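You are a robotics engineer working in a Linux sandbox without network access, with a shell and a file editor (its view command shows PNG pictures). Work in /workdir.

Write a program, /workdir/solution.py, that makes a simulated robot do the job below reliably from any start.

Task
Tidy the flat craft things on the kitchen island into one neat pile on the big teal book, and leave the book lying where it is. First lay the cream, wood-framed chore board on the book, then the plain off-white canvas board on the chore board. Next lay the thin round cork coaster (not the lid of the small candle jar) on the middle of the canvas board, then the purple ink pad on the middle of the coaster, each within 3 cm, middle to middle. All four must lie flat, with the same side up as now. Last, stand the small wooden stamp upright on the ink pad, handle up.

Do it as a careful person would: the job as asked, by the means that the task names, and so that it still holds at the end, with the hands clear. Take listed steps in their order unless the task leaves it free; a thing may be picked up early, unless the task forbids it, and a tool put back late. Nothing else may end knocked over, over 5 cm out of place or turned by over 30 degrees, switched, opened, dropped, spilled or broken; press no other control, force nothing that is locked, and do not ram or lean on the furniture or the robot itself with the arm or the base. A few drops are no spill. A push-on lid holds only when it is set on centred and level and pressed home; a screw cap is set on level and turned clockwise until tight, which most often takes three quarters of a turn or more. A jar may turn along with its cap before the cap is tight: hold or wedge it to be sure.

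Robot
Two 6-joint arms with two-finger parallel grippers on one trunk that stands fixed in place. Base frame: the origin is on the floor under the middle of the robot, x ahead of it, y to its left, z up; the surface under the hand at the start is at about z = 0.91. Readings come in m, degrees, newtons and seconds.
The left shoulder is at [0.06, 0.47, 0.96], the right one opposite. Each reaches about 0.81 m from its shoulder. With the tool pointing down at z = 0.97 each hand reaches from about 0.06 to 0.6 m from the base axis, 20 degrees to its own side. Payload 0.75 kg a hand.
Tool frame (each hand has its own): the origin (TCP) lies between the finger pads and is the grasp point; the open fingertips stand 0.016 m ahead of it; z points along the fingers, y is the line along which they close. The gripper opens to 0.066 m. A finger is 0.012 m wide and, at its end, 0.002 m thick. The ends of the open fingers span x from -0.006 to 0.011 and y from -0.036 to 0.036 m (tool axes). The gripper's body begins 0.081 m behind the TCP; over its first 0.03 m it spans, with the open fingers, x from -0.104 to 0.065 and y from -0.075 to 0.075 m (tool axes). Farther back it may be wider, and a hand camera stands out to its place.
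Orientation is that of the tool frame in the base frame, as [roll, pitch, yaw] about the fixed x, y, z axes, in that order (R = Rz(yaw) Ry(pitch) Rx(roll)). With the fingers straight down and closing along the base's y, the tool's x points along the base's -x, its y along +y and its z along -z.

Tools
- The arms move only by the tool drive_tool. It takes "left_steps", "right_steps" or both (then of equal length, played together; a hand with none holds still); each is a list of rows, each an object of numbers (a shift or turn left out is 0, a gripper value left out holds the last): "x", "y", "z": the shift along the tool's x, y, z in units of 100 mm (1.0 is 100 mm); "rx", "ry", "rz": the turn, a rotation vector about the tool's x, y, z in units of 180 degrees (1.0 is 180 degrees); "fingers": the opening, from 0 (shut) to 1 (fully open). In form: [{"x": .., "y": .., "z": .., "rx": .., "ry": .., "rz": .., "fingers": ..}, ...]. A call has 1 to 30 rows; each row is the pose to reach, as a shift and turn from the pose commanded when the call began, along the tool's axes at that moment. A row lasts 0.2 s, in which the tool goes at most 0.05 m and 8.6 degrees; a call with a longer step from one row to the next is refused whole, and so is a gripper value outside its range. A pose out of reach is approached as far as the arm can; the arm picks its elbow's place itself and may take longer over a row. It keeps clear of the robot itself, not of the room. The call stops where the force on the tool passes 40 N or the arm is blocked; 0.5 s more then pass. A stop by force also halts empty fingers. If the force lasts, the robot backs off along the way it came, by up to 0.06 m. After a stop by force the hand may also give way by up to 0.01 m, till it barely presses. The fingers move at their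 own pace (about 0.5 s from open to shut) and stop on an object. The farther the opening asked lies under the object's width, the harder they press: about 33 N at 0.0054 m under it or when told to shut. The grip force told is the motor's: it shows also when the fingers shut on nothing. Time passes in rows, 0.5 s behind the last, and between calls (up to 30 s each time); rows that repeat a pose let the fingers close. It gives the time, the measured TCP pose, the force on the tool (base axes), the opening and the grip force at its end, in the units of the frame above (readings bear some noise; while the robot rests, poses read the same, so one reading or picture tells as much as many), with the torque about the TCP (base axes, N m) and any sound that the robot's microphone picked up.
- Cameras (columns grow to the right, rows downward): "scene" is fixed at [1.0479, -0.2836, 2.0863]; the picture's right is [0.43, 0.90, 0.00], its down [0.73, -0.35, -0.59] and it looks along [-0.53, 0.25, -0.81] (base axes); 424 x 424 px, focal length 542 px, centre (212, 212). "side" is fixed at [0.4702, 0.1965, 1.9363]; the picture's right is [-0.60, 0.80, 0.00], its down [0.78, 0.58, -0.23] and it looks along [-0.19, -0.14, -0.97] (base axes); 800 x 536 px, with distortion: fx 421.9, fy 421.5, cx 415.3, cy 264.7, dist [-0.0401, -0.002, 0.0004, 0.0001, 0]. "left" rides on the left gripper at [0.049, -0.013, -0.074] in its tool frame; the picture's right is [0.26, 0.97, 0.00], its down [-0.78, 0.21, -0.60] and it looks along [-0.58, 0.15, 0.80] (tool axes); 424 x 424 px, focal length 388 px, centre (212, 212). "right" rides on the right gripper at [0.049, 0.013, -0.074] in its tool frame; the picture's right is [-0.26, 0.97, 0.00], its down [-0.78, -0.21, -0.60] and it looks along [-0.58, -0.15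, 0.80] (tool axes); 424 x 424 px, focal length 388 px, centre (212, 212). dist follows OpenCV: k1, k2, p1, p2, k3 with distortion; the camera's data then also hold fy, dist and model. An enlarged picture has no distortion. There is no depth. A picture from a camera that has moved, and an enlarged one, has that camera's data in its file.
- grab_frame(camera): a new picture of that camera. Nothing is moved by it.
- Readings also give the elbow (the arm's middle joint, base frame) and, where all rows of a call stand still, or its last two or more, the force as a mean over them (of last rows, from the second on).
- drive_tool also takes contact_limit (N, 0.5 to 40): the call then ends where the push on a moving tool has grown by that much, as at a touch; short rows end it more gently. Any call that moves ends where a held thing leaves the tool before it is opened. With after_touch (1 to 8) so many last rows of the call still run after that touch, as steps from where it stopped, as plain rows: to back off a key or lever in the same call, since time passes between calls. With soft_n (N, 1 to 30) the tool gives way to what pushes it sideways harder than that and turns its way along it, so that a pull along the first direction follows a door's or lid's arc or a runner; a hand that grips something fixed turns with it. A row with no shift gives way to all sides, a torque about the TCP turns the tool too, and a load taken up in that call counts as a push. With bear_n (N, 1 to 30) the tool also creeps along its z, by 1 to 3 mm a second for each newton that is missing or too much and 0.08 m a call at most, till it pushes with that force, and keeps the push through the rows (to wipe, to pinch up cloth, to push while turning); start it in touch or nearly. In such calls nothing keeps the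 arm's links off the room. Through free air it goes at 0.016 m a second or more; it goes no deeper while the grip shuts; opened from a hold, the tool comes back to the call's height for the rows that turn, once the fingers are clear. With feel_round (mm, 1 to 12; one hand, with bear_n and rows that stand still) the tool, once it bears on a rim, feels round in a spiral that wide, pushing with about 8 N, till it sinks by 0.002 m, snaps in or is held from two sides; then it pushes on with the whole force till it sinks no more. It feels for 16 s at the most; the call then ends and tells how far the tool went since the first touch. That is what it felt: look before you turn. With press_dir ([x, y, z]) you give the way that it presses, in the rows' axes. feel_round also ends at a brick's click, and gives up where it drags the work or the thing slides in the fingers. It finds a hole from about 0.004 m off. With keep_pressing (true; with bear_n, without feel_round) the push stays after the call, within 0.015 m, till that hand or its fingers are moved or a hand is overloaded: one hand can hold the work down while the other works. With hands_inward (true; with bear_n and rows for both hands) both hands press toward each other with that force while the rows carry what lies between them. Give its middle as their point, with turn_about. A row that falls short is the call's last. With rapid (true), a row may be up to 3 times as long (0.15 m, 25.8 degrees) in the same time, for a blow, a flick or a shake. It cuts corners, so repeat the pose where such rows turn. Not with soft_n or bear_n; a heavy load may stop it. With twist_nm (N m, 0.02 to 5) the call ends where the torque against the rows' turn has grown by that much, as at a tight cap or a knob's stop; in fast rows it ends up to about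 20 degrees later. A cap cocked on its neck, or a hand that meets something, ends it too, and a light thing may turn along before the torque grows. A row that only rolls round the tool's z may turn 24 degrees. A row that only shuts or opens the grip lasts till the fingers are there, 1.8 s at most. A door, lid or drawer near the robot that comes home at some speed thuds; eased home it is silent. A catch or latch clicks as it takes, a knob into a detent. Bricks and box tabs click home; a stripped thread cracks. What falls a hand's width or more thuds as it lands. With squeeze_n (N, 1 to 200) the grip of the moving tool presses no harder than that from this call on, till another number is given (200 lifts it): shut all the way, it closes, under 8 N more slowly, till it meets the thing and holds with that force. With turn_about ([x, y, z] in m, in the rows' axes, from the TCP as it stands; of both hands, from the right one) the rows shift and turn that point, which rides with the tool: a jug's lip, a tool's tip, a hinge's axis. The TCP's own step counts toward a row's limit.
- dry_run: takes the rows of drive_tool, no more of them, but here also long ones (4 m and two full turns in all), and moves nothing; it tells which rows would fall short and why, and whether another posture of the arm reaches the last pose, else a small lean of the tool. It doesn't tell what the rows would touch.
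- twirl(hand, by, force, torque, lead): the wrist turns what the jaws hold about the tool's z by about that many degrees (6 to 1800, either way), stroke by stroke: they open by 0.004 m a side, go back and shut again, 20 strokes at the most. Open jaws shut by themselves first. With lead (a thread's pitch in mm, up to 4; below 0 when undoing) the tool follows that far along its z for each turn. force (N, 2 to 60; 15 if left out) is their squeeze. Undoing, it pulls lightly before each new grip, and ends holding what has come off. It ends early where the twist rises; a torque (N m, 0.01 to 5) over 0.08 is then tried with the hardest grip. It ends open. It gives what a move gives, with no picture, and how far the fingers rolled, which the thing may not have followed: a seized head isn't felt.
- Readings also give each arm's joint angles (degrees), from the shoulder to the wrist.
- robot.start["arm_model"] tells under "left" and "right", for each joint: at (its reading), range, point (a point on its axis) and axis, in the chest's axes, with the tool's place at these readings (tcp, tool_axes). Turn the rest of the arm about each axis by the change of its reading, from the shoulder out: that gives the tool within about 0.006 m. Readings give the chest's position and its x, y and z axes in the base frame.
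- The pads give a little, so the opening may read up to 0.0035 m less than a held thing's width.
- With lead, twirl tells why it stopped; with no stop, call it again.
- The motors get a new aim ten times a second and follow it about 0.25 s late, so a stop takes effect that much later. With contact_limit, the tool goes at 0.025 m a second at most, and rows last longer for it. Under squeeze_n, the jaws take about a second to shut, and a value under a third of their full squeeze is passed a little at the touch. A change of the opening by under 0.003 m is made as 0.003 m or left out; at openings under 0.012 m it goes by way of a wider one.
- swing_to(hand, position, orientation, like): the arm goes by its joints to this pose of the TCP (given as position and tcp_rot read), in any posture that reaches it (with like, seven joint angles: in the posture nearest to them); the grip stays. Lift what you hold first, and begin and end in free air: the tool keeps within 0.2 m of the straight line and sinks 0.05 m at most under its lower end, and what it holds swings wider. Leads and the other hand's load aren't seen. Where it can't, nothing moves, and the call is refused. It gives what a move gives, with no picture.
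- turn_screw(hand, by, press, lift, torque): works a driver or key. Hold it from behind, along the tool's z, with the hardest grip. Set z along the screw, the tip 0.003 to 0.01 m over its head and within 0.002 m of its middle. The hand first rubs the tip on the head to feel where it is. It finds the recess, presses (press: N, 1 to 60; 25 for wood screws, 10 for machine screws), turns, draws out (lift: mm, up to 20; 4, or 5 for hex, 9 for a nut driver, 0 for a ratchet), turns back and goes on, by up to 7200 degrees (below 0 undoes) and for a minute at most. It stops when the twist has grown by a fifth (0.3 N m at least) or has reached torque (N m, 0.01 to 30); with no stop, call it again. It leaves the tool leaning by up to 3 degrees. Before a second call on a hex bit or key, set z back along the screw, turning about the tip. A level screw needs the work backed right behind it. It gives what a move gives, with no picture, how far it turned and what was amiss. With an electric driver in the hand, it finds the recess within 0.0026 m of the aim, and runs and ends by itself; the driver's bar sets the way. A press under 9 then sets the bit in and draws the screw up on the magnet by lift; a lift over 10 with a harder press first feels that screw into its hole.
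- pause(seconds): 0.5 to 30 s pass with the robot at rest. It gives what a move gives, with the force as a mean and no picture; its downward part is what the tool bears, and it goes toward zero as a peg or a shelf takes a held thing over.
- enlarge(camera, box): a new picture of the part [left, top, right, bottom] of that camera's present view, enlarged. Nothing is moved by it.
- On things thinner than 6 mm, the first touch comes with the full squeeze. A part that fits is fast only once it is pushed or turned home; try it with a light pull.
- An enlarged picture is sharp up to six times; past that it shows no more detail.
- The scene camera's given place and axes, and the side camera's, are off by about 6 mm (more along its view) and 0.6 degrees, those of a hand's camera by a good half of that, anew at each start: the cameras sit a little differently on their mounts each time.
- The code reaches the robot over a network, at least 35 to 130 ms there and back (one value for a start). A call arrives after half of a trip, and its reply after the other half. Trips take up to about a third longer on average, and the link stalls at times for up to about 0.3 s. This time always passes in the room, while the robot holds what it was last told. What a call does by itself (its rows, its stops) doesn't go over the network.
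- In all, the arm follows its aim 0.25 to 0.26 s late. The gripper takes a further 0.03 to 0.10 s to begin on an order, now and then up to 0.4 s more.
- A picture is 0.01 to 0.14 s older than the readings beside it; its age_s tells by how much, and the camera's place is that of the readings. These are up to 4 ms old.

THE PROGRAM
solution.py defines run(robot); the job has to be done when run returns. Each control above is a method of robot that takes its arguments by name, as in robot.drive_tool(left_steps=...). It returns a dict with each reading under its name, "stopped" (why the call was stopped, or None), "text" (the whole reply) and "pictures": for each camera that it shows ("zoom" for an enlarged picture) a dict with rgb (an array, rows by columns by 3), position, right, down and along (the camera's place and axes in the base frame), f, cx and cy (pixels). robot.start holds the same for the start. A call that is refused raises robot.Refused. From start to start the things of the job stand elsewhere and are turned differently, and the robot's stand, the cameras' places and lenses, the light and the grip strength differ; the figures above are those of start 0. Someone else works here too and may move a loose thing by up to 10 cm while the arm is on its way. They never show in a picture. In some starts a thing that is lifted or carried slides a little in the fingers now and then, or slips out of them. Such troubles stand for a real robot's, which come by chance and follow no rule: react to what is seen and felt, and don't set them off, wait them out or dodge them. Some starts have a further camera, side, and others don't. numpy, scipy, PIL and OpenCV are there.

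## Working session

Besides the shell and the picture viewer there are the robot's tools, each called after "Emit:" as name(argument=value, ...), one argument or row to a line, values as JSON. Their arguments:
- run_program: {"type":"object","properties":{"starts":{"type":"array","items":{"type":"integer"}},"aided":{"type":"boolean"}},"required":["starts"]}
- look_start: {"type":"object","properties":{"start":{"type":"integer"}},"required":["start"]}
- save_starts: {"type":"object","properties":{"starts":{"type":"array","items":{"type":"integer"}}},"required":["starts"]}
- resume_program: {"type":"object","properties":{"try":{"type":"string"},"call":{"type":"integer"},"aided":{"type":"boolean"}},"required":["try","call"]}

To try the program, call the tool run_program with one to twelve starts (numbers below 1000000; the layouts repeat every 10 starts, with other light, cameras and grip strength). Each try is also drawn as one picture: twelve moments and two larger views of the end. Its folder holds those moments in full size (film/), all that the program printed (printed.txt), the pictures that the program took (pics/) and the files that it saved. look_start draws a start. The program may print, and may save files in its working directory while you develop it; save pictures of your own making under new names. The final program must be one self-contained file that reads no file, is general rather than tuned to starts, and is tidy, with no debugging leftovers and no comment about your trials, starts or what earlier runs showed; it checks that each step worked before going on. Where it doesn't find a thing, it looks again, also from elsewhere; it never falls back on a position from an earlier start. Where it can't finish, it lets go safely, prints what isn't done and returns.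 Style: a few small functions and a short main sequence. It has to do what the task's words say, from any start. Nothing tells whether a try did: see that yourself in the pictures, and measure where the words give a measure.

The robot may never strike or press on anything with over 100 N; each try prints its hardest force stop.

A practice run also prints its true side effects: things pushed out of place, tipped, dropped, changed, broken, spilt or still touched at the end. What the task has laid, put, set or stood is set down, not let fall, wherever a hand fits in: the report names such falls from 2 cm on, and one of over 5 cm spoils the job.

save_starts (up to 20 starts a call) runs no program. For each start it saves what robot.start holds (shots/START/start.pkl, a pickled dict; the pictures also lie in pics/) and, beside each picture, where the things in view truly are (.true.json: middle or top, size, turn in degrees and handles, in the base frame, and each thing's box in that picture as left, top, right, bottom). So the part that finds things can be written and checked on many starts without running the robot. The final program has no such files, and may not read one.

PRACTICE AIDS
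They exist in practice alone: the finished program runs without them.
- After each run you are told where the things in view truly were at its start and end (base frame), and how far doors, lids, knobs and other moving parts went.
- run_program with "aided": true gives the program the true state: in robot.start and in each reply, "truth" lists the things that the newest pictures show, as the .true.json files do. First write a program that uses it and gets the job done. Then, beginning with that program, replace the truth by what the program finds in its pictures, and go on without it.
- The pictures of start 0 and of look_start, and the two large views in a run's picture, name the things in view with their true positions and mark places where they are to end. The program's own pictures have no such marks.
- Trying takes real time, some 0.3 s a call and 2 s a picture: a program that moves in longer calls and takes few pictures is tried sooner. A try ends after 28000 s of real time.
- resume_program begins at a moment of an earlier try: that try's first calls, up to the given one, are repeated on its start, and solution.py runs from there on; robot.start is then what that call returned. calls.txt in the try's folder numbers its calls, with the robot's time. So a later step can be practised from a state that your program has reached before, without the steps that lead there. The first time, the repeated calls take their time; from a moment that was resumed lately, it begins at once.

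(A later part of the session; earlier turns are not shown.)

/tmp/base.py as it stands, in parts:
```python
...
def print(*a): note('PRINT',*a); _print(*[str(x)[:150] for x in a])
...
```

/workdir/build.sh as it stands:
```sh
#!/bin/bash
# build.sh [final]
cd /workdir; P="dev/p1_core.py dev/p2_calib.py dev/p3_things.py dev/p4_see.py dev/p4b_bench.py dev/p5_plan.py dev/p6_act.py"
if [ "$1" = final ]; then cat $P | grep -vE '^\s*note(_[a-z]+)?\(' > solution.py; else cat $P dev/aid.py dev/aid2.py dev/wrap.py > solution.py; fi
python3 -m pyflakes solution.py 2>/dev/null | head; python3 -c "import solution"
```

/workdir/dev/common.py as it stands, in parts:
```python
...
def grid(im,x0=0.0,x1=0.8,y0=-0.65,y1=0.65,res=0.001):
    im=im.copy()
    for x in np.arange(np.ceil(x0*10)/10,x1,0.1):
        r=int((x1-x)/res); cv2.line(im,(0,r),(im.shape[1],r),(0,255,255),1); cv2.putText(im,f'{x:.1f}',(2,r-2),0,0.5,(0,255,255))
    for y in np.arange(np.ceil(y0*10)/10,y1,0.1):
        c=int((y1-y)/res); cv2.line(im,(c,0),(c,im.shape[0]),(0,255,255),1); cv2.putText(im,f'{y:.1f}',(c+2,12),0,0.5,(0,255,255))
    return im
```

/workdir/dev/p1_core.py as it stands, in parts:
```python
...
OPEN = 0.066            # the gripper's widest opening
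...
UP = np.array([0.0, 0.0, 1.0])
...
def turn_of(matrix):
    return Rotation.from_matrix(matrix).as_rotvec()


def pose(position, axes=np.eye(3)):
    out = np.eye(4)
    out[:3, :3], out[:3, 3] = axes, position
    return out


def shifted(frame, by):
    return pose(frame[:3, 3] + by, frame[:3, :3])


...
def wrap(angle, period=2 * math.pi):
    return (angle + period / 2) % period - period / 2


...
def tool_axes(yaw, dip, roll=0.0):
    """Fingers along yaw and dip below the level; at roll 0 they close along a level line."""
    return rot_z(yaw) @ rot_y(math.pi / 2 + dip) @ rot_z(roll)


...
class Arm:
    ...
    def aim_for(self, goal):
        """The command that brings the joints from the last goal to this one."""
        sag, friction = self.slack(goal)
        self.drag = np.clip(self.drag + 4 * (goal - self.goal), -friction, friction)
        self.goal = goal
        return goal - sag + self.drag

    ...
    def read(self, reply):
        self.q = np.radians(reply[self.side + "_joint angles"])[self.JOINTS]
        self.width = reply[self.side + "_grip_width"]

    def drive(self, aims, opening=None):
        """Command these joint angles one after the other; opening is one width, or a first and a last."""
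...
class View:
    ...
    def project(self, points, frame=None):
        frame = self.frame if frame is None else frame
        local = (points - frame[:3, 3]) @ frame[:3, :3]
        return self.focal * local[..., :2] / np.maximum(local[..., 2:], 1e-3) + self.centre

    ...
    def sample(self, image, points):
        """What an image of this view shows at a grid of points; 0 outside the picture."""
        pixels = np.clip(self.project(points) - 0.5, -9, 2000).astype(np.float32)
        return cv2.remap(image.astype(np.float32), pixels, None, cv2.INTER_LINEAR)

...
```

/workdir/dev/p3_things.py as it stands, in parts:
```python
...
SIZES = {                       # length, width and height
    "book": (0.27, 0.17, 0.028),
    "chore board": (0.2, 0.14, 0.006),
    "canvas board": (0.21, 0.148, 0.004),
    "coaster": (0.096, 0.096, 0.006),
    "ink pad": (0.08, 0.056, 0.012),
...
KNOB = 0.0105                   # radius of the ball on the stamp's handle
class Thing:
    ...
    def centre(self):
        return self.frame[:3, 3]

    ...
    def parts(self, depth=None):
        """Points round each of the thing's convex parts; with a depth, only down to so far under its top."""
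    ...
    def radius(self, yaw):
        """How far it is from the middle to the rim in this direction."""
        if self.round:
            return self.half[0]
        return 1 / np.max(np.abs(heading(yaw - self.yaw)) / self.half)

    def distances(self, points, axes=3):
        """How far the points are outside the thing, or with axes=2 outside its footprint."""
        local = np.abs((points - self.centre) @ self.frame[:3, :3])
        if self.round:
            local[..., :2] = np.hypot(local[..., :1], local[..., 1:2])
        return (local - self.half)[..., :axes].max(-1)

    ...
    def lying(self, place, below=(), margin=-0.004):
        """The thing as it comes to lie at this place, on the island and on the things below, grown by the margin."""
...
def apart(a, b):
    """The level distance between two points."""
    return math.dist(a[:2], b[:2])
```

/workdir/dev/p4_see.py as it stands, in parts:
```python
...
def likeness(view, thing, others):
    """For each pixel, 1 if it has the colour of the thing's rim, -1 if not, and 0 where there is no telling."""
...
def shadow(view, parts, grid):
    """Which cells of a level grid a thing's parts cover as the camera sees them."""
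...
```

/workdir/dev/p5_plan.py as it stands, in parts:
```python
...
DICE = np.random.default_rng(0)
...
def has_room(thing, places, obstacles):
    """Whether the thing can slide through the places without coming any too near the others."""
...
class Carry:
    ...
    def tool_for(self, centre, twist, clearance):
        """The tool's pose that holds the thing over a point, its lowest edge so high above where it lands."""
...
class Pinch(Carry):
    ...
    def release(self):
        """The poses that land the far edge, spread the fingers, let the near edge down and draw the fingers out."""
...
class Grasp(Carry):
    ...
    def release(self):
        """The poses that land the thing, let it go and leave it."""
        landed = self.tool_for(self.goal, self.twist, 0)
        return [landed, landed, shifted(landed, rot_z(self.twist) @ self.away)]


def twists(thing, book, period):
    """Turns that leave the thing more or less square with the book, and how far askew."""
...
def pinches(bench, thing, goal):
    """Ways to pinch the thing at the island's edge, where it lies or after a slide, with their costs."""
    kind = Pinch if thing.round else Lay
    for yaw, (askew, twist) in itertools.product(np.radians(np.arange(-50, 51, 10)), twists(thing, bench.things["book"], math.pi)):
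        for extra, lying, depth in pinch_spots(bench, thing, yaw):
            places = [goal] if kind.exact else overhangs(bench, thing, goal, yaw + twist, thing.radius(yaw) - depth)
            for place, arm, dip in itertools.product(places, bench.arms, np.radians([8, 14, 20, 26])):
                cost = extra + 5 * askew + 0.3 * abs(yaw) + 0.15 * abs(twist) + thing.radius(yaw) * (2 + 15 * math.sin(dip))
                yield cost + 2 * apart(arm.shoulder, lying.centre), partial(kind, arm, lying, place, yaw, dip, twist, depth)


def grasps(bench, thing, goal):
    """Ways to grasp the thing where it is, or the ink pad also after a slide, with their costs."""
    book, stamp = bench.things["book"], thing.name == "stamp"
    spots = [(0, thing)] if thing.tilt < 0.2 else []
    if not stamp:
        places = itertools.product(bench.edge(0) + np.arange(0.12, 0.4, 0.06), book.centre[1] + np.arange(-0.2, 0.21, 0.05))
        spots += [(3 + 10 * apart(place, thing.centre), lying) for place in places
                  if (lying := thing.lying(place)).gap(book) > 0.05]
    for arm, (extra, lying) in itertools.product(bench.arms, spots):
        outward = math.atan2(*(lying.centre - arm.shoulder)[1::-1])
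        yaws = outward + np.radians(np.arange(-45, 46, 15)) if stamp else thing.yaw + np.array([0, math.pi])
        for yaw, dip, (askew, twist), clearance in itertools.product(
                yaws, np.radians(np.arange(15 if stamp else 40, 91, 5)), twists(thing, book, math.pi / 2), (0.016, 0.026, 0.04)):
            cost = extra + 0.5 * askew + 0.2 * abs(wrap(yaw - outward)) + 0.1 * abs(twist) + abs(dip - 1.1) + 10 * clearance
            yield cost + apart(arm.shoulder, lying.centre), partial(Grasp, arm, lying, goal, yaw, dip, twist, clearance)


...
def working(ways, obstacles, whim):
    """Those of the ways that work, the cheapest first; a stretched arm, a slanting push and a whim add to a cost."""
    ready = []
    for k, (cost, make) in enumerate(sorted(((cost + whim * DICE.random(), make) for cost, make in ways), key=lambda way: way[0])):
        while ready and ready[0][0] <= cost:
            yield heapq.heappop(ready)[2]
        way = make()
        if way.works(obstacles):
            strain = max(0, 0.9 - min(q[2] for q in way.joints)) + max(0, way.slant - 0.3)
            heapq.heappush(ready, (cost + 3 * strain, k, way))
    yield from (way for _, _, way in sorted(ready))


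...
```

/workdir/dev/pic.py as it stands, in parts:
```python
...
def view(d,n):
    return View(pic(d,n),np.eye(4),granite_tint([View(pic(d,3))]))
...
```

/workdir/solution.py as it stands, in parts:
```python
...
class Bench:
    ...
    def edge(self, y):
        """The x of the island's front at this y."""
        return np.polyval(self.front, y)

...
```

```bash
cd /workdir && cat dev/p6_act.py
```

```text
# ---------------------------------------------------------------- moving things

def withdraw(arm, poses):
    """Take the tool through the poses, going on to the next where it is stopped."""
    for frame in poses:
        with suppress(Trouble):
            arm.move(frame, step=0.012)


def still_there(bench, thing, slack):
    """The thing as seen now, with the hand about to touch it."""
    seen = bench.glance(thing)
    if apart(seen.centre, thing.centre) > slack:
        raise Trouble(f"the {thing.name} has moved")
    return seen


def stroke(bench, slide, thing):
    """With the fingers at the thing, slide it along, and a little farther where it is seen to lag."""
    arm = slide.arm
    for _ in range(3):
        lead = (arm.true_pose(arm.goal) - slide.tool_on(thing))[:3, 3] * [1, 1, 0]
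        if (slide.place[:2] - thing.centre[:2]) @ slide.forward[:2] < 0.002 or np.linalg.norm(lead) > 0.016:
            return
        arm.move(*(slide.tool_on(station, lead) for station in stations(thing, slide.place, slide.below)[1:]))
        note_arm(arm, 'slid')
        thing = bench.things[thing.name] = bench.glance(thing.lying(slide.place, slide.below))


def shove(bench, slide):
    """Set the fingers to the thing, slide it to its place and lift them off."""
    arm = slide.arm
    arm.travel(slide.joints[0], slide.opening)
    thing = still_there(bench, slide.thing, 0.015)
    try:
        arm.move(slide.tool_on(thing, slide.off), step=0.012)
        arm.settle(0.002)
        thing = still_there(bench, thing, 0.007)
        arm.move(slide.tool_on(thing, slide.off * [1, 1, 0]), slide.tool_on(thing), step=0.006)
        note_arm(arm, 'pressed')
        stroke(bench, slide, thing)
    finally:
        withdraw(arm, [shifted(arm.tool, slide.off / 2), shifted(arm.tool, slide.off / 2 + 0.02 * UP)])


def reach(bench, carry):
    """Bring the open fingers round the thing, after a look from above and one from close by."""
    arm = carry.arm
    for stage, slack in enumerate((0.015, 0.007)):
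        arm.move(carry.approach[stage], step=0.012)
        arm.settle(0.002)
        still_there(bench, carry.thing, slack)
    if isinstance(carry, Grasp):
        carry.centre_on(bench.glance(carry.thing, arm, reach=0.006))
    grasp = carry.approach[-1]
    arm.move(shifted(grasp, -0.008 * grasp[:3, 2]), step=0.012)
    arm.settle()
    arm.move(grasp, step=0.006)
    arm.settle(tries=2)
    note_arm(arm, 'at grasp')
    miss = (np.linalg.inv(grasp) @ arm.tool)[:3, 3]
    if miss[2] < -0.0035:
        raise Trouble(f"the fingers don't get round the {carry.thing.name}")
    carry.held = shifted(carry.held, -miss * [1, 0, 1])


def let_go(carry):
    """Open the fingers if they hold anything, and back them out the way they came."""
    if carry.arm.width > EMPTY:
        carry.arm.grip(carry.opening)
    withdraw(carry.arm, carry.approach[1::-1])


def take(bench, carry):
    """Close the fingers on the thing."""
    arm = carry.arm
    arm.travel(carry.joints[0], carry.opening)
    try:
        reach(bench, carry)
        arm.grip(0)
        note_arm(arm, 'gripped')
        if arm.width < EMPTY or abs(arm.width - carry.width) > 0.006:
            raise Trouble(f"the fingers have missed the {carry.thing.name}")
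    except Trouble:
        let_go(carry)
        raise


def check_hover(bench, carry):
    """See that the thing is still held, how it now sits in the fingers, and that its place on the pile is ready."""
    arm, name = carry.arm, carry.thing.name
    if arm.width < EMPTY:
        raise Trouble(f"the {name} has slipped out")
    bench.things[name] = carry.thing.at(arm.tool @ carry.held)
    if carry.exact:
        bench.things[name] = bench.glance(bench.things[name], reach=0.03, held=True)
        carry.held = np.linalg.inv(arm.tool) @ bench.things[name].frame
    still_there(bench, bench.things[PILE[carry.thing.rank - 1]], 0.02)
    if arm.track(route([arm.tool, *carry.release()]), arm.goal) is None:
        raise Trouble(f"the {name} sits too far off in the fingers")


def bring(bench, carry):
    """Carry the thing to just above its place; where that fails, put it back."""
    arm, path = carry.arm, carry.path()
    try:
        arm.move(path[0], step=0.012)
        note_arm(arm, 'lifted')
        arm.move(*path[1:], step=0.02)
        arm.settle()
        note_arm(arm, 'hover')
        check_hover(bench, carry)
    except Trouble:
        bench.things[carry.thing.name] = carry.thing
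        arm.grip(0)
        if arm.width > EMPTY:
            reached = np.argmin([np.linalg.norm((frame - arm.tool)[:3, 3]) for frame in path])
            withdraw(arm, [*path[reached::-1], carry.approach[-1]])
            let_go(carry)
        raise


def set_down(bench, carry):
    """Lower the thing onto the pile, open the fingers and take them away."""
    arm = carry.arm
    landed, freed, *away = carry.release()
    bench.things[carry.thing.name] = carry.thing.at(pose(carry.goal, rot_z(carry.thing.yaw + carry.twist)))
    with suppress(Trouble):
        arm.move(shifted(landed, 0.007 * UP), step=0.008)
        arm.settle()
        arm.move(landed, step=0.006)
        arm.settle(tries=1)
    note_arm(arm, 'landed')
    arm.grip(carry.loose)
    with suppress(Trouble):
        arm.move(freed, step=0.004, opening=(min(OPEN, carry.loose + 0.004), OPEN))
    arm.grip(OPEN)
    withdraw(arm, away)
    note_arm(arm, 'away')


def perform(bench, move):
    note_move(move)
    if isinstance(move, Slide):
        shove(bench, move)
    else:
        take(bench, move)
        bring(bench, move)
        set_down(bench, move)


# ---------------------------------------------------------------- the job

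NEAT, NEAR = 0.014, 0.024       # middle to middle: what is aimed for, and what will do
MOVES = 36                      # the most moves that are made in all


def misplaced(bench, tried):
    """The lowest thing that is not in its place on the pile, and that place; None once the pile stands."""
    for bench.layers, (below, name) in enumerate(zip(PILE, PILE[1:]), 1):
        base, thing = bench.find(below), bench.find(name)
        goal = np.r_[base.centre[:2], base.top + thing.half[2]]
        nudges = sum(earlier.name == name and apart(earlier.centre, goal) < NEAR for earlier in tried)
        if apart(thing.centre, goal) > (NEAR if nudges >= 3 or bench.covered(thing) else NEAT):
            note('STATE', name, thing.centre - goal, round(math.degrees(wrap(thing.yaw - base.yaw, math.pi))))
            return thing, goal
    return None


def build_pile(bench):
    """Move the lowest misplaced thing and look at all again, until the pile stands."""
    tried = []
    while job := misplaced(bench, tried):
        thing, goal = job
        repeats = sum(earlier.name == thing.name and apart(earlier.centre, thing.centre) < 0.006 for earlier in tried)
        if repeats > 5 or len(tried) == MOVES:
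            raise Trouble(f"the {thing.name} can't be brought to its place")
        tried.append(thing)
        try:
            if move := next_move(bench, thing, goal, whim=0.5 * repeats):
                perform(bench, move)
        except Trouble as trouble:
            print(f"Looking again: {trouble}.")
        bench.refresh()


def run(robot):
    bench = Bench(robot)
    try:
        bench.survey()
        build_pile(bench)
        print("The pile stands.")
    except Trouble as trouble:
        print(f"Not finished, as {trouble}. Still to go on the pile: {', '.join(PILE[bench.layers:])}.")
        with suppress(Trouble):
            bench.park()
```

```bash
cd /workdir && mkdir -p dev/old/v2 && cp dev/p[1-6]*.py dev/old/v2/ && cp solution.py dev/old/final_v2_unwrapped.py && awk 'length>120{print FILENAME":"FNR": "$0}' dev/p1_core.py dev/p2_calib.py dev/p3_things.py dev/p4_see.py dev/p4b_bench.py dev/p5_plan.py dev/p6_act.py
```

```text
dev/p1_core.py:243:             self.drive([self.aim_for(p) for p in np.linspace(self.goal, q, 2 + int(abs(q[1] - self.goal[1]) / 0.05))[1:]], opening)
dev/p1_core.py:280:     row = dict(zip(("x", "y", "z", "rx", "ry", "rz"), np.r_[step[:3, 3] * 10, turn_of(step[:3, :3]) / math.pi].tolist()))
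dev/p2_calib.py:14:     keys, descriptors = cv2.SIFT_create(contrastThreshold=0.02).detectAndCompute(image, cv2.erode(usable, np.ones((17, 17))))
dev/p2_calib.py:36:     pairs = np.array([(m[0].queryIdx, m[0].trainIdx) for m in cv2.BFMatcher().knnMatch(described, descriptors, 2, mask=near)
dev/p2_calib.py:62:             out.append(0.4 * np.arcsinh(0.5 * (view.project(points, camera) - pixels)).ravel())     # false pairs count little
dev/p3_things.py:63:         knob = np.concatenate([ball + KNOB * (math.cos(a) * ring + math.sin(a) * UP) for a in np.linspace(-1.5, 1.5, 9)])
dev/p4_see.py:83:         fits.append((merit, min(inside[row, column], outside[row, column]), shifted(thing.frame, [*shifts[:, row, column], 0])))
dev/p4_see.py:90:     image, places = likeness(view, guess, others), partial(in_plane, view, guess) if held else partial(rests, view, others)
dev/p4_see.py:133:         hidden = (view.sample(np.ones(view.rgb.shape[:2]), grid) < 1) + sum(shadow(view, thing.parts(), grid) for thing in things)
dev/p4_see.py:138:         sheared = cv2.warpAffine(rise, np.array([[1, 0, 0], [-slope, 1, -1000 * slope * grid[0, 0, 1]]]), rise.shape[::-1])
dev/p5_plan.py:14:     if any(np.any(thing.distances(ends[ends[:, 2] < thing.top - 0.003], 2) < 0.005) for thing in obstacles if thing.name in SIZES):
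dev/p5_plan.py:107:         frame, level = (pose(np.zeros(3), tool_axes(self.yaw + twist, dip, self.roll)) for dip in (self.dip, self.level))
dev/p5_plan.py:115:         """The poses from just above where the thing lies to just above the goal; a big turn is made late, where there is room."""
dev/p5_plan.py:117:         return [self.tool_for(start + (self.goal - start) * k, self.twist * k ** late, self.clearance) for k in np.linspace(0, 1, 7)]
dev/p5_plan.py:124:         stages = (self.approach, self.opening), ([self.approach[-1], *path, release[0]], self.loose), (release[1:], OPEN)
dev/p5_plan.py:238:     """Places short of the goal where a board lies firm while fingertips at this reach from its middle clear the book."""
dev/p5_plan.py:251:     for yaw, (askew, twist) in itertools.product(np.radians(np.arange(-50, 51, 10)), twists(thing, bench.things["book"], math.pi)):
dev/p5_plan.py:255:                 cost = extra + 5 * askew + 0.3 * abs(yaw) + 0.15 * abs(twist) + thing.radius(yaw) * (2 + 15 * math.sin(dip))
dev/p5_plan.py:256:                 yield cost + 2 * apart(arm.shoulder, lying.centre), partial(kind, arm, lying, place, yaw, dip, twist, depth)
dev/p5_plan.py:264:         places = itertools.product(bench.edge(0) + np.arange(0.12, 0.4, 0.06), book.centre[1] + np.arange(-0.2, 0.21, 0.05))
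dev/p5_plan.py:271:                 yaws, np.radians(np.arange(15 if stamp else 40, 91, 5)), twists(thing, book, math.pi / 2), (0.016, 0.026, 0.04)):
dev/p5_plan.py:272:             cost = extra + 0.5 * askew + 0.2 * abs(wrap(yaw - outward)) + 0.1 * abs(twist) + abs(dip - 1.1) + 10 * clearance
dev/p5_plan.py:280:     routes = [places for places in routes if apart(places[0], thing.centre) > 0.004 and has_room(thing, places, obstacles)]
dev/p5_plan.py:301:     for k, (cost, make) in enumerate(sorted(((cost + whim * DICE.random(), make) for cost, make in ways), key=lambda way: way[0])):
```

```bash
cd /workdir && cat > /tmp/wrapl.py <<'EOF'
import re
def sub(path, pairs):
    s = open(path).read()
    for a, b in pairs:
        assert s.count(a) == 1, (path, a)
        s = s.replace(a, b)
    open(path, 'w').write(s)

sub('dev/p1_core.py', [
("""            self.drive([self.aim_for(p) for p in np.linspace(self.goal, q, 2 + int(abs(q[1] - self.goal[1]) / 0.05))[1:]], opening)
""", """            goals = np.linspace(self.goal, q, 2 + int(abs(q[1] - self.goal[1]) / 0.05))[1:]
            self.drive([self.aim_for(goal) for goal in goals], opening)
"""),
("""    row = dict(zip(("x", "y", "z", "rx", "ry", "rz"), np.r_[step[:3, 3] * 10, turn_of(step[:3, :3]) / math.pi].tolist()))
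""", """    numbers = np.r_[step[:3, 3] * 10, turn_of(step[:3, :3]) / math.pi].tolist()
    row = dict(zip(("x", "y", "z", "rx", "ry", "rz"), numbers))
"""),
])
sub('dev/p2_calib.py', [
("""    keys, descriptors = cv2.SIFT_create(contrastThreshold=0.02).detectAndCompute(image, cv2.erode(usable, np.ones((17, 17))))
""", """    usable = cv2.erode(usable, np.ones((17, 17)))
    keys, descriptors = cv2.SIFT_create(contrastThreshold=0.02).detectAndCompute(image, usable)
"""),
("""    pairs = np.array([(m[0].queryIdx, m[0].trainIdx) for m in cv2.BFMatcher().knnMatch(described, descriptors, 2, mask=near)
""", """    matches = cv2.BFMatcher().knnMatch(described, descriptors, 2, mask=near)
    pairs = np.array([(m[0].queryIdx, m[0].trainIdx) for m in matches
"""),
("""            out.append(0.4 * np.arcsinh(0.5 * (view.project(points, camera) - pixels)).ravel())     # false pairs count little
""", """            errors = (view.project(points, camera) - pixels).ravel()
            out.append(0.4 * np.arcsinh(0.5 * errors))      # false pairs count little
"""),
])
sub('dev/p3_things.py', [
("""        knob = np.concatenate([ball + KNOB * (math.cos(a) * ring + math.sin(a) * UP) for a in np.linspace(-1.5, 1.5, 9)])
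""", """        knob = np.concatenate([ball + KNOB * (math.cos(a) * ring + math.sin(a) * UP)
                               for a in np.linspace(-1.5, 1.5, 9)])
"""),
])
sub('dev/p4_see.py', [
("""        fits.append((merit, min(inside[row, column], outside[row, column]), shifted(thing.frame, [*shifts[:, row, column], 0])))
""", """        score = min(inside[row, column], outside[row, column])
        fits.append((merit, score, shifted(thing.frame, [*shifts[:, row, column], 0])))
"""),
("""    image, places = likeness(view, guess, others), partial(in_plane, view, guess) if held else partial(rests, view, others)
""", """    image = likeness(view, guess, others)
    places = partial(in_plane, view, guess) if held else partial(rests, view, others)
"""),
("""        hidden = (view.sample(np.ones(view.rgb.shape[:2]), grid) < 1) + sum(shadow(view, thing.parts(), grid) for thing in things)
""", """        unseen = view.sample(np.ones(view.rgb.shape[:2]), grid) < 1
        hidden = unseen + sum(shadow(view, thing.parts(), grid) for thing in things)
"""),
("""        sheared = cv2.warpAffine(rise, np.array([[1, 0, 0], [-slope, 1, -1000 * slope * grid[0, 0, 1]]]), rise.shape[::-1])
        sums = sheared.sum(axis=1)
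""", """        shear = np.array([[1, 0, 0], [-slope, 1, -1000 * slope * grid[0, 0, 1]]])
        sums = cv2.warpAffine(rise, shear, rise.shape[::-1]).sum(axis=1)
"""),
])
sub('dev/p5_plan.py', [
("""    if any(np.any(thing.distances(ends[ends[:, 2] < thing.top - 0.003], 2) < 0.005) for thing in obstacles if thing.name in SIZES):
        return False
""", """    if any(np.any(thing.distances(ends[ends[:, 2] < thing.top - 0.003], 2) < 0.005)
           for thing in obstacles if thing.name in SIZES):
        return False
"""),
("""        frame, level = (pose(np.zeros(3), tool_axes(self.yaw + twist, dip, self.roll)) for dip in (self.dip, self.level))
""", """        frame, level = (pose(np.zeros(3), tool_axes(self.yaw + twist, dip, self.roll))
                        for dip in (self.dip, self.level))
"""),
('''        """The poses from just above where the thing lies to just above the goal; a big turn is made late, where there is room."""
''', '''        """The poses from just above where the thing lies to just above the goal; a big turn is made late."""
'''),
("""        return [self.tool_for(start + (self.goal - start) * k, self.twist * k ** late, self.clearance) for k in np.linspace(0, 1, 7)]
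""", """        return [self.tool_for(start + (self.goal - start) * k, self.twist * k ** late, self.clearance)
                for k in np.linspace(0, 1, 7)]
"""),
("""        stages = (self.approach, self.opening), ([self.approach[-1], *path, release[0]], self.loose), (release[1:], OPEN)
""", """        holding = [self.approach[-1], *path, release[0]]
        stages = (self.approach, self.opening), (holding, self.loose), (release[1:], OPEN)
"""),
('''    """Places short of the goal where a board lies firm while fingertips at this reach from its middle clear the book."""
''', '''    """Places short of the goal where a board lies firm while fingertips this far from its middle clear the book."""
'''),
("""    kind = Pinch if thing.round else Lay
    for yaw, (askew, twist) in itertools.product(np.radians(np.arange(-50, 51, 10)), twists(thing, bench.things["book"], math.pi)):
""", """    kind, turns = Pinch if thing.round else Lay, twists(thing, bench.things["book"], math.pi)
    for yaw, (askew, twist) in itertools.product(np.radians(np.arange(-50, 51, 10)), turns):
"""),
("""                cost = extra + 5 * askew + 0.3 * abs(yaw) + 0.15 * abs(twist) + thing.radius(yaw) * (2 + 15 * math.sin(dip))
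                yield cost + 2 * apart(arm.shoulder, lying.centre), partial(kind, arm, lying, place, yaw, dip, twist, depth)
""", """                cost = (extra + 5 * askew + 0.3 * abs(yaw) + 0.15 * abs(twist)
                        + thing.radius(yaw) * (2 + 15 * math.sin(dip)) + 2 * apart(arm.shoulder, lying.centre))
                yield cost, partial(kind, arm, lying, place, yaw, dip, twist, depth)
"""),
("""        places = itertools.product(bench.edge(0) + np.arange(0.12, 0.4, 0.06), book.centre[1] + np.arange(-0.2, 0.21, 0.05))
""", """        places = itertools.product(bench.edge(0) + np.arange(0.12, 0.4, 0.06),
                                   book.centre[1] + np.arange(-0.2, 0.21, 0.05))
"""),
("""        for yaw, dip, (askew, twist), clearance in itertools.product(
                yaws, np.radians(np.arange(15 if stamp else 40, 91, 5)), twists(thing, book, math.pi / 2), (0.016, 0.026, 0.04)):
            cost = extra + 0.5 * askew + 0.2 * abs(wrap(yaw - outward)) + 0.1 * abs(twist) + abs(dip - 1.1) + 10 * clearance
            yield cost + apart(arm.shoulder, lying.centre), partial(Grasp, arm, lying, goal, yaw, dip, twist, clearance)
""", """        dips, turns = np.radians(np.arange(15 if stamp else 40, 91, 5)), twists(thing, book, math.pi / 2)
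        for yaw, dip, (askew, twist), clearance in itertools.product(yaws, dips, turns, (0.016, 0.026, 0.04)):
            cost = (extra + 0.5 * askew + 0.2 * abs(wrap(yaw - outward)) + 0.1 * abs(twist)
                    + abs(dip - 1.1) + 10 * clearance + apart(arm.shoulder, lying.centre))
            yield cost, partial(Grasp, arm, lying, goal, yaw, dip, twist, clearance)
"""),
("""    routes = [places for places in routes if apart(places[0], thing.centre) > 0.004 and has_room(thing, places, obstacles)]
""", """    routes = [places for places in routes
              if apart(places[0], thing.centre) > 0.004 and has_room(thing, places, obstacles)]
"""),
("""    ready = []
    for k, (cost, make) in enumerate(sorted(((cost + whim * DICE.random(), make) for cost, make in ways), key=lambda way: way[0])):
""", """    ready, ways = [], [(cost + whim * DICE.random(), make) for cost, make in ways]
    for k, (cost, make) in enumerate(sorted(ways, key=lambda way: way[0])):
"""),
])
EOF
python3 /tmp/wrapl.py && ./build.sh final && awk 'length>120{print FNR": "length}' solution.py; wc solution.py; grep -nE "note|truth|open\(|pickle|imwrite|start [0-9]" solution.py; python3 - <<'EOF'
import ast, builtins
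src=open('/workdir/solution.py').read()
t=ast.parse(src)
# crude unused/undefined name check
defined=set(); used=set()
for n in ast.walk(t):
    if isinstance(n,(ast.FunctionDef,ast.ClassDef)): defined.add(n.name)
    elif isinstance(n,ast.Name): (defined if isinstance(n.ctx,ast.Store) else used).add(n.id)
    elif isinstance(n,ast.arg): defined.add(n.arg)
    elif isinstance(n,ast.alias): defined.add((n.asname or n.name).split('.')[0])
    elif isinstance(n,ast.Attribute): used.add(n.attr)
    elif isinstance(n,ast.ExceptHandler) and n.name: defined.add(n.name)
attrs={n.attr for n in ast.walk(t) if isinstance(n,ast.Attribute)}
print('undefined', sorted(u for u in used-attrs if u not in defined and not hasattr(builtins,u)))
print('unused', sorted(d for d in defined if d not in used))
EOF
```

```text
 1307  7573 62404 solution.py
undefined []
unused ['_']
```

Emit:
run_program(
  starts=[80,81,82,83,84,85,86,87,88,89],
)

```text
start 80: the program ran to its end; ended at 377 s after 365 calls; force stops 0; side effects: none; picture: runs/021_start80/film.png
truly, at the start (base frame, m): chore board middle [0.344, 0.251, 0.913], turned 88.0 degrees; first atlas book middle [0.415, 0.08, 0.924], turned -179.0 degrees; canvas board middle [0.39, -0.131, 0.912], turned 162.0 degrees; cork coaster middle [0.324, -0.317, 0.913], turned -85.0 degrees; ink pad middle [0.624, 0.292, 0.916], turned 5.0 degrees; chore stamp middle [0.629, 0.12, 0.939], turned -140.0 degrees; cork candle lid middle [0.58, -0.265, 0.968], turned 90.0 degrees; cedar candle middle [0.58, -0.265, 0.935], turned 115.0 degrees; hobnail glass middle [0.45, -0.59, 0.804], turned 90.0 degrees
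truly, at the end (base frame, m): chore board middle [0.419, 0.08, 0.941], turned 88.0 degrees; first atlas book middle [0.415, 0.08, 0.924], turned 132.0 degrees; canvas board middle [0.419, 0.077, 0.946], turned 177.0 degrees; cork coaster middle [0.418, 0.076, 0.951], turned -13.0 degrees; ink pad middle [0.421, 0.076, 0.96], turned 0.0 degrees; chore stamp middle [0.421, 0.075, 0.995], turned -138.0 degrees; hobnail glass middle [0.45, -0.59, 0.804], turned 90.0 degrees
truly, parts that move: thermometer power key slides from 0 (shut) to 2 (open) mm: -0 at the start, -0 to -0 on the way, -0 at the end
Looking again: the canvas board has moved.
The pile stands.

start 81: the program ran to its end; ended at 353 s after 365 calls; force stops 0; side effects: none; picture: runs/021_start81/film.png
truly, at the start (base frame, m): chore board middle [0.385, 0.262, 0.913], turned 135.0 degrees; first atlas book middle [0.415, 0.03, 0.924], turned -179.0 degrees; canvas board middle [0.384, -0.171, 0.912], turned -179.0 degrees; cork coaster middle [0.45, -0.356, 0.913], turned -31.0 degrees; ink pad middle [0.638, 0.266, 0.916], turned 18.0 degrees; chore stamp middle [0.578, 0.188, 0.939], turned 69.0 degrees; cork candle lid middle [0.58, -0.315, 0.968], turned 90.0 degrees; cedar candle middle [0.58, -0.315, 0.935], turned 115.0 degrees
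truly, at the end (base frame, m): chore board middle [0.415, 0.032, 0.941], turned 88.0 degrees; first atlas book middle [0.415, 0.03, 0.924], turned -92.0 degrees; canvas board middle [0.415, 0.035, 0.946], turned -176.0 degrees; cork coaster middle [0.414, 0.036, 0.951], turned -24.0 degrees; ink pad middle [0.416, 0.035, 0.96], turned 0.0 degrees; chore stamp middle [0.418, 0.032, 0.995], turned 71.0 degrees; cork candle lid middle [0.58, -0.315, 0.968], turned 90.0 degrees; cedar candle middle [0.58, -0.315, 0.935], turned 115.0 degrees
truly, parts that move: thermometer power key slides from 0 (shut) to 2 (open) mm: -0 at the start, -0 to -0 on the way, -0 at the end
The pile stands.

start 82: the program ran to its end; ended at 323 s after 314 calls; force stops 0; side effects: none; picture: runs/021_start82/film.png
truly, at the start (base frame, m): chore board middle [0.364, 0.285, 0.913], turned 3.0 degrees; first atlas book middle [0.415, 0.08, 0.924], turned -179.0 degrees; canvas board middle [0.342, -0.104, 0.912], turned -4.0 degrees; cork coaster middle [0.384, -0.301, 0.913], turned 79.0 degrees; ink pad middle [0.613, 0.3, 0.916], turned 93.0 degrees; chore stamp middle [0.609, 0.207, 0.939], turned 14.0 degrees; cork candle lid middle [0.58, -0.265, 0.968], turned 90.0 degrees; cedar candle middle [0.58, -0.265, 0.935], turned 115.0 degrees
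truly, at the end (base frame, m): chore board middle [0.416, 0.087, 0.941], turned -104.0 degrees; first atlas book middle [0.415, 0.08, 0.924], turned -96.0 degrees; canvas board middle [0.417, 0.088, 0.946], turned 0.0 degrees; cork coaster middle [0.419, 0.09, 0.951], turned 125.0 degrees; ink pad middle [0.419, 0.087, 0.96], turned 89.0 degrees; chore stamp middle [0.417, 0.086, 0.995], turned 15.0 degrees; hobnail glass middle [0.45, -0.59, 0.804], turned 90.0 degrees
truly, parts that move: thermometer power key slides from 0 (shut) to 2 (open) mm: -0 at the start, -0 to -0 on the way, -0 at the end
The pile stands.

start 83: the program ran to its end; ended at 288 s after 338 calls; force stops 0; side effects: cork coaster on the floor; cork coaster was dropped, not set down; picture: runs/021_start83/film.png
truly, at the start (base frame, m): chore board middle [0.407, 0.263, 0.913], turned 74.0 degrees; first atlas book middle [0.465, 0.03, 0.924], turned -179.0 degrees; canvas board middle [0.446, -0.152, 0.912], turned -2.0 degrees; cork coaster middle [0.382, -0.343, 0.913], turned -135.0 degrees; ink pad middle [0.579, 0.233, 0.916], turned 91.0 degrees; chore stamp middle [0.694, 0.081, 0.939], turned 142.0 degrees; gadget drawer middle [0.548, -0.029, 0.768], slid to 0.0 (shut 0.0, open 0.42)
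truly, at the end (base frame, m): chore board middle [0.466, 0.037, 0.941], turned 86.0 degrees; first atlas book middle [0.465, 0.03, 0.924], turned -94.0 degrees; canvas board middle [0.467, 0.036, 0.946], turned -1.0 degrees; cork coaster middle [0.136, -0.259, 0.003], turned 124.0 degrees; ink pad middle [0.579, 0.233, 0.916], turned 91.0 degrees; chore stamp middle [0.694, 0.081, 0.939], turned 142.0 degrees
truly, parts that move: gadget drawer slides from 0 (shut) to 420 (open) mm: 0 at the start, 0 to 0 on the way, 0 at the end
Looking again: the coaster has moved.
Looking again: the coaster has moved.
Looking again: the coaster has moved.
Not finished, as the coaster is not to be found. Still to go on the pile: coaster, ink pad, stamp.

start 84: the program ran to its end; ended at 336 s after 334 calls; force stops 0; side effects: none; picture: runs/021_start84/film.png
truly, at the start (base frame, m): chore board middle [0.338, 0.313, 0.913], turned 155.0 degrees; first atlas book middle [0.415, 0.08, 0.924], turned -179.0 degrees; canvas board middle [0.372, -0.139, 0.912], turned -158.0 degrees; cork coaster middle [0.371, -0.312, 0.913], turned -77.0 degrees; ink pad middle [0.624, 0.288, 0.916], turned 33.0 degrees; chore stamp middle [0.528, 0.281, 0.939], turned 67.0 degrees; cork candle lid middle [0.58, -0.265, 0.968], turned 90.0 degrees; cedar candle middle [0.58, -0.265, 0.935], turned 115.0 degrees; hobnail glass middle [0.45, -0.59, 0.804], turned 90.0 degrees
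truly, at the end (base frame, m): chore board middle [0.418, 0.083, 0.941], turned 89.0 degrees; first atlas book middle [0.415, 0.08, 0.924], turned -146.0 degrees; canvas board middle [0.419, 0.08, 0.946], turned 180.0 degrees; cork coaster middle [0.421, 0.08, 0.951], turned -34.0 degrees; ink pad middle [0.42, 0.08, 0.96], turned 0.0 degrees; chore stamp middle [0.419, 0.078, 0.995], turned 67.0 degrees
truly, parts that move: thermometer power key slides from 0 (shut) to 2 (open) mm: -0 at the start, -0 to -0 on the way, -0 at the end
Looking again: the chore board has moved.
The pile stands.

start 85: the program ran to its end; ended at 349 s after 344 calls; force stops 0; side effects: none; picture: runs/021_start85/film.png
truly, at the start (base frame, m): chore board middle [0.351, 0.315, 0.913], turned 163.0 degrees; first atlas book middle [0.415, 0.08, 0.924], turned -179.0 degrees; canvas board middle [0.402, -0.129, 0.912], turned -6.0 degrees; cork coaster middle [0.313, -0.296, 0.913], turned -3.0 degrees; ink pad middle [0.537, 0.316, 0.916], turned -13.0 degrees; chore stamp middle [0.642, 0.184, 0.939], turned 97.0 degrees; cork candle lid middle [0.58, -0.265, 0.968], turned 90.0 degrees; cedar candle middle [0.58, -0.265, 0.935], turned 115.0 degrees
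truly, at the end (base frame, m): chore board middle [0.414, 0.085, 0.941], turned 86.0 degrees; first atlas book middle [0.415, 0.08, 0.924], turned -85.0 degrees; canvas board middle [0.412, 0.084, 0.946], turned 0.0 degrees; cork coaster middle [0.415, 0.083, 0.951], turned 21.0 degrees; ink pad middle [0.415, 0.082, 0.96], turned -1.0 degrees; chore stamp middle [0.417, 0.082, 0.995], turned 93.0 degrees; hobnail glass middle [0.45, -0.59, 0.804], turned 90.0 degrees
truly, parts that move: thermometer power key slides from 0 (shut) to 2 (open) mm: -0 at the start, -0 to -0 on the way, -0 at the end
The pile stands.

start 86: the program ran to its end; ended at 324 s after 328 calls; force stops 0; side effects: none; picture: runs/021_start86/film.png
truly, at the start (base frame, m): chore board middle [0.379, 0.367, 0.913], turned 71.0 degrees; first atlas book middle [0.415, 0.13, 0.924], turned -179.0 degrees; canvas board middle [0.372, -0.069, 0.912], turned -179.0 degrees; cork coaster middle [0.452, -0.271, 0.915], turned -84.0 degrees; ink pad middle [0.615, 0.365, 0.916], turned 18.0 degrees; chore stamp middle [0.598, 0.171, 0.939], turned 19.0 degrees; hobnail glass middle [0.45, -0.54, 0.804], turned 90.0 degrees; cork candle lid middle [0.58, -0.215, 0.968], turned 90.0 degrees; cedar candle middle [0.58, -0.215, 0.935], turned 115.0 degrees
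truly, at the end (base frame, m): chore board middle [0.415, 0.13, 0.941], turned 90.0 degrees; first atlas book middle [0.415, 0.13, 0.924], turned 118.0 degrees; canvas board middle [0.415, 0.127, 0.946], turned 180.0 degrees; cork coaster middle [0.419, 0.127, 0.951], turned -83.0 degrees; ink pad middle [0.421, 0.128, 0.96], turned 1.0 degrees; chore stamp middle [0.423, 0.128, 0.995], turned 21.0 degrees; hobnail glass middle [0.45, -0.54, 0.804], turned 90.0 degrees
truly, parts that move: thermometer power key slides from 0 (shut) to 2 (open) mm: -0 at the start, -0 to -0 on the way, -0 at the end
The pile stands.

start 87: the program ran to its end; ended at 366 s after 355 calls; force stops 0; side effects: none; picture: runs/021_start87/film.png
truly, at the start (base frame, m): chore board middle [0.418, 0.318, 0.913], turned 128.0 degrees; first atlas book middle [0.465, 0.08, 0.924], turned -179.0 degrees; canvas board middle [0.419, -0.124, 0.912], turned 168.0 degrees; cork coaster middle [0.423, -0.301, 0.913], turned 98.0 degrees; ink pad middle [0.611, 0.287, 0.916], turned 130.0 degrees; chore stamp middle [0.705, 0.272, 0.939], turned 140.0 degrees; cork candle lid middle [0.63, -0.265, 0.968], turned 90.0 degrees; cedar candle middle [0.63, -0.265, 0.935], turned 115.0 degrees; gadget drawer middle [0.548, 0.021, 0.768], slid to 0.0 (shut 0.0, open 0.42)
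truly, at the end (base frame, m): chore board middle [0.461, 0.083, 0.941], turned 88.0 degrees; first atlas book middle [0.465, 0.08, 0.924], turned -67.0 degrees; canvas board middle [0.461, 0.084, 0.946], turned -179.0 degrees; cork coaster middle [0.463, 0.082, 0.951], turned 95.0 degrees; ink pad middle [0.464, 0.08, 0.96], turned 91.0 degrees; chore stamp middle [0.466, 0.084, 0.995], turned 144.0 degrees
truly, parts that move: gadget drawer slides from 0 (shut) to 420 (open) mm: 0 at the start, 0 to 0 on the way, 0 at the end; thermometer power key slides from 0 (shut) to 2 (open) mm: -0 at the start, -0 to -0 on the way, -0 at the end
The pile stands.

start 88: the program ran to its end; ended at 343 s after 351 calls; force stops 0; side effects: none; picture: runs/021_start88/film.png
truly, at the start (base frame, m): chore board middle [0.418, 0.302, 0.913], turned -29.0 degrees; first atlas book middle [0.415, 0.08, 0.924], turned -179.0 degrees; canvas board middle [0.372, -0.107, 0.912], turned 180.0 degrees; cork coaster middle [0.419, -0.309, 0.913], turned 84.0 degrees; ink pad middle [0.619, 0.329, 0.916], turned -38.0 degrees; chore stamp middle [0.575, 0.242, 0.939], turned 96.0 degrees; cork candle lid middle [0.58, -0.265, 0.968], turned 90.0 degrees; cedar candle middle [0.58, -0.265, 0.935], turned 115.0 degrees; hobnail glass middle [0.45, -0.59, 0.804], turned 90.0 degrees
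truly, at the end (base frame, m): chore board middle [0.414, 0.08, 0.941], turned -92.0 degrees; first atlas book middle [0.415, 0.08, 0.924], turned -86.0 degrees; canvas board middle [0.414, 0.083, 0.946], turned -180.0 degrees; cork coaster middle [0.418, 0.083, 0.951], turned 129.0 degrees; ink pad middle [0.415, 0.085, 0.96], turned 0.0 degrees; chore stamp middle [0.418, 0.088, 0.995], turned 100.0 degrees; hobnail glass middle [0.45, -0.59, 0.804], turned 90.0 degrees
truly, parts that move: thermometer power key slides from 0 (shut) to 2 (open) mm: -0 at the start, -0 to -0 on the way, -0 at the end
The pile stands.

start 89: the program ran to its end; ended at 371 s after 383 calls; force stops 0; side effects: none; picture: runs/021_start89/film.png
truly, at the start (base frame, m): chore board middle [0.404, 0.263, 0.913], turned -106.0 degrees; first atlas book middle [0.415, 0.03, 0.924], turned -179.0 degrees; canvas board middle [0.39, -0.19, 0.912], turned 90.0 degrees; cork coaster middle [0.448, -0.356, 0.913], turned 84.0 degrees; ink pad middle [0.662, 0.242, 0.916], turned -154.0 degrees; chore stamp middle [0.624, 0.113, 0.939], turned 41.0 degrees; cork candle lid middle [0.58, -0.315, 0.968], turned 90.0 degrees; cedar candle middle [0.58, -0.315, 0.935], turned 115.0 degrees
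truly, at the end (base frame, m): chore board middle [0.418, 0.03, 0.941], turned -92.0 degrees; first atlas book middle [0.415, 0.03, 0.924], turned 121.0 degrees; canvas board middle [0.415, 0.027, 0.946], turned -178.0 degrees; cork coaster middle [0.422, 0.024, 0.951], turned 88.0 degrees; ink pad middle [0.424, 0.024, 0.96], turned 179.0 degrees; chore stamp middle [0.428, 0.02, 0.995], turned 39.0 degrees; cork candle lid middle [0.58, -0.315, 0.968], turned 90.0 degrees; cedar candle middle [0.58, -0.315, 0.935], turned 115.0 degrees
truly, parts that move: thermometer power key slides from 0 (shut) to 2 (open) mm: -0 at the start, -0 to -0 on the way, -0 at the end
Looking again: the chore board has moved.
Looking again: the left arm was stopped: stopped in row 7 (left hand): the held thing left the tool; the commanded pose is now the measured one.
The pile stands.
```

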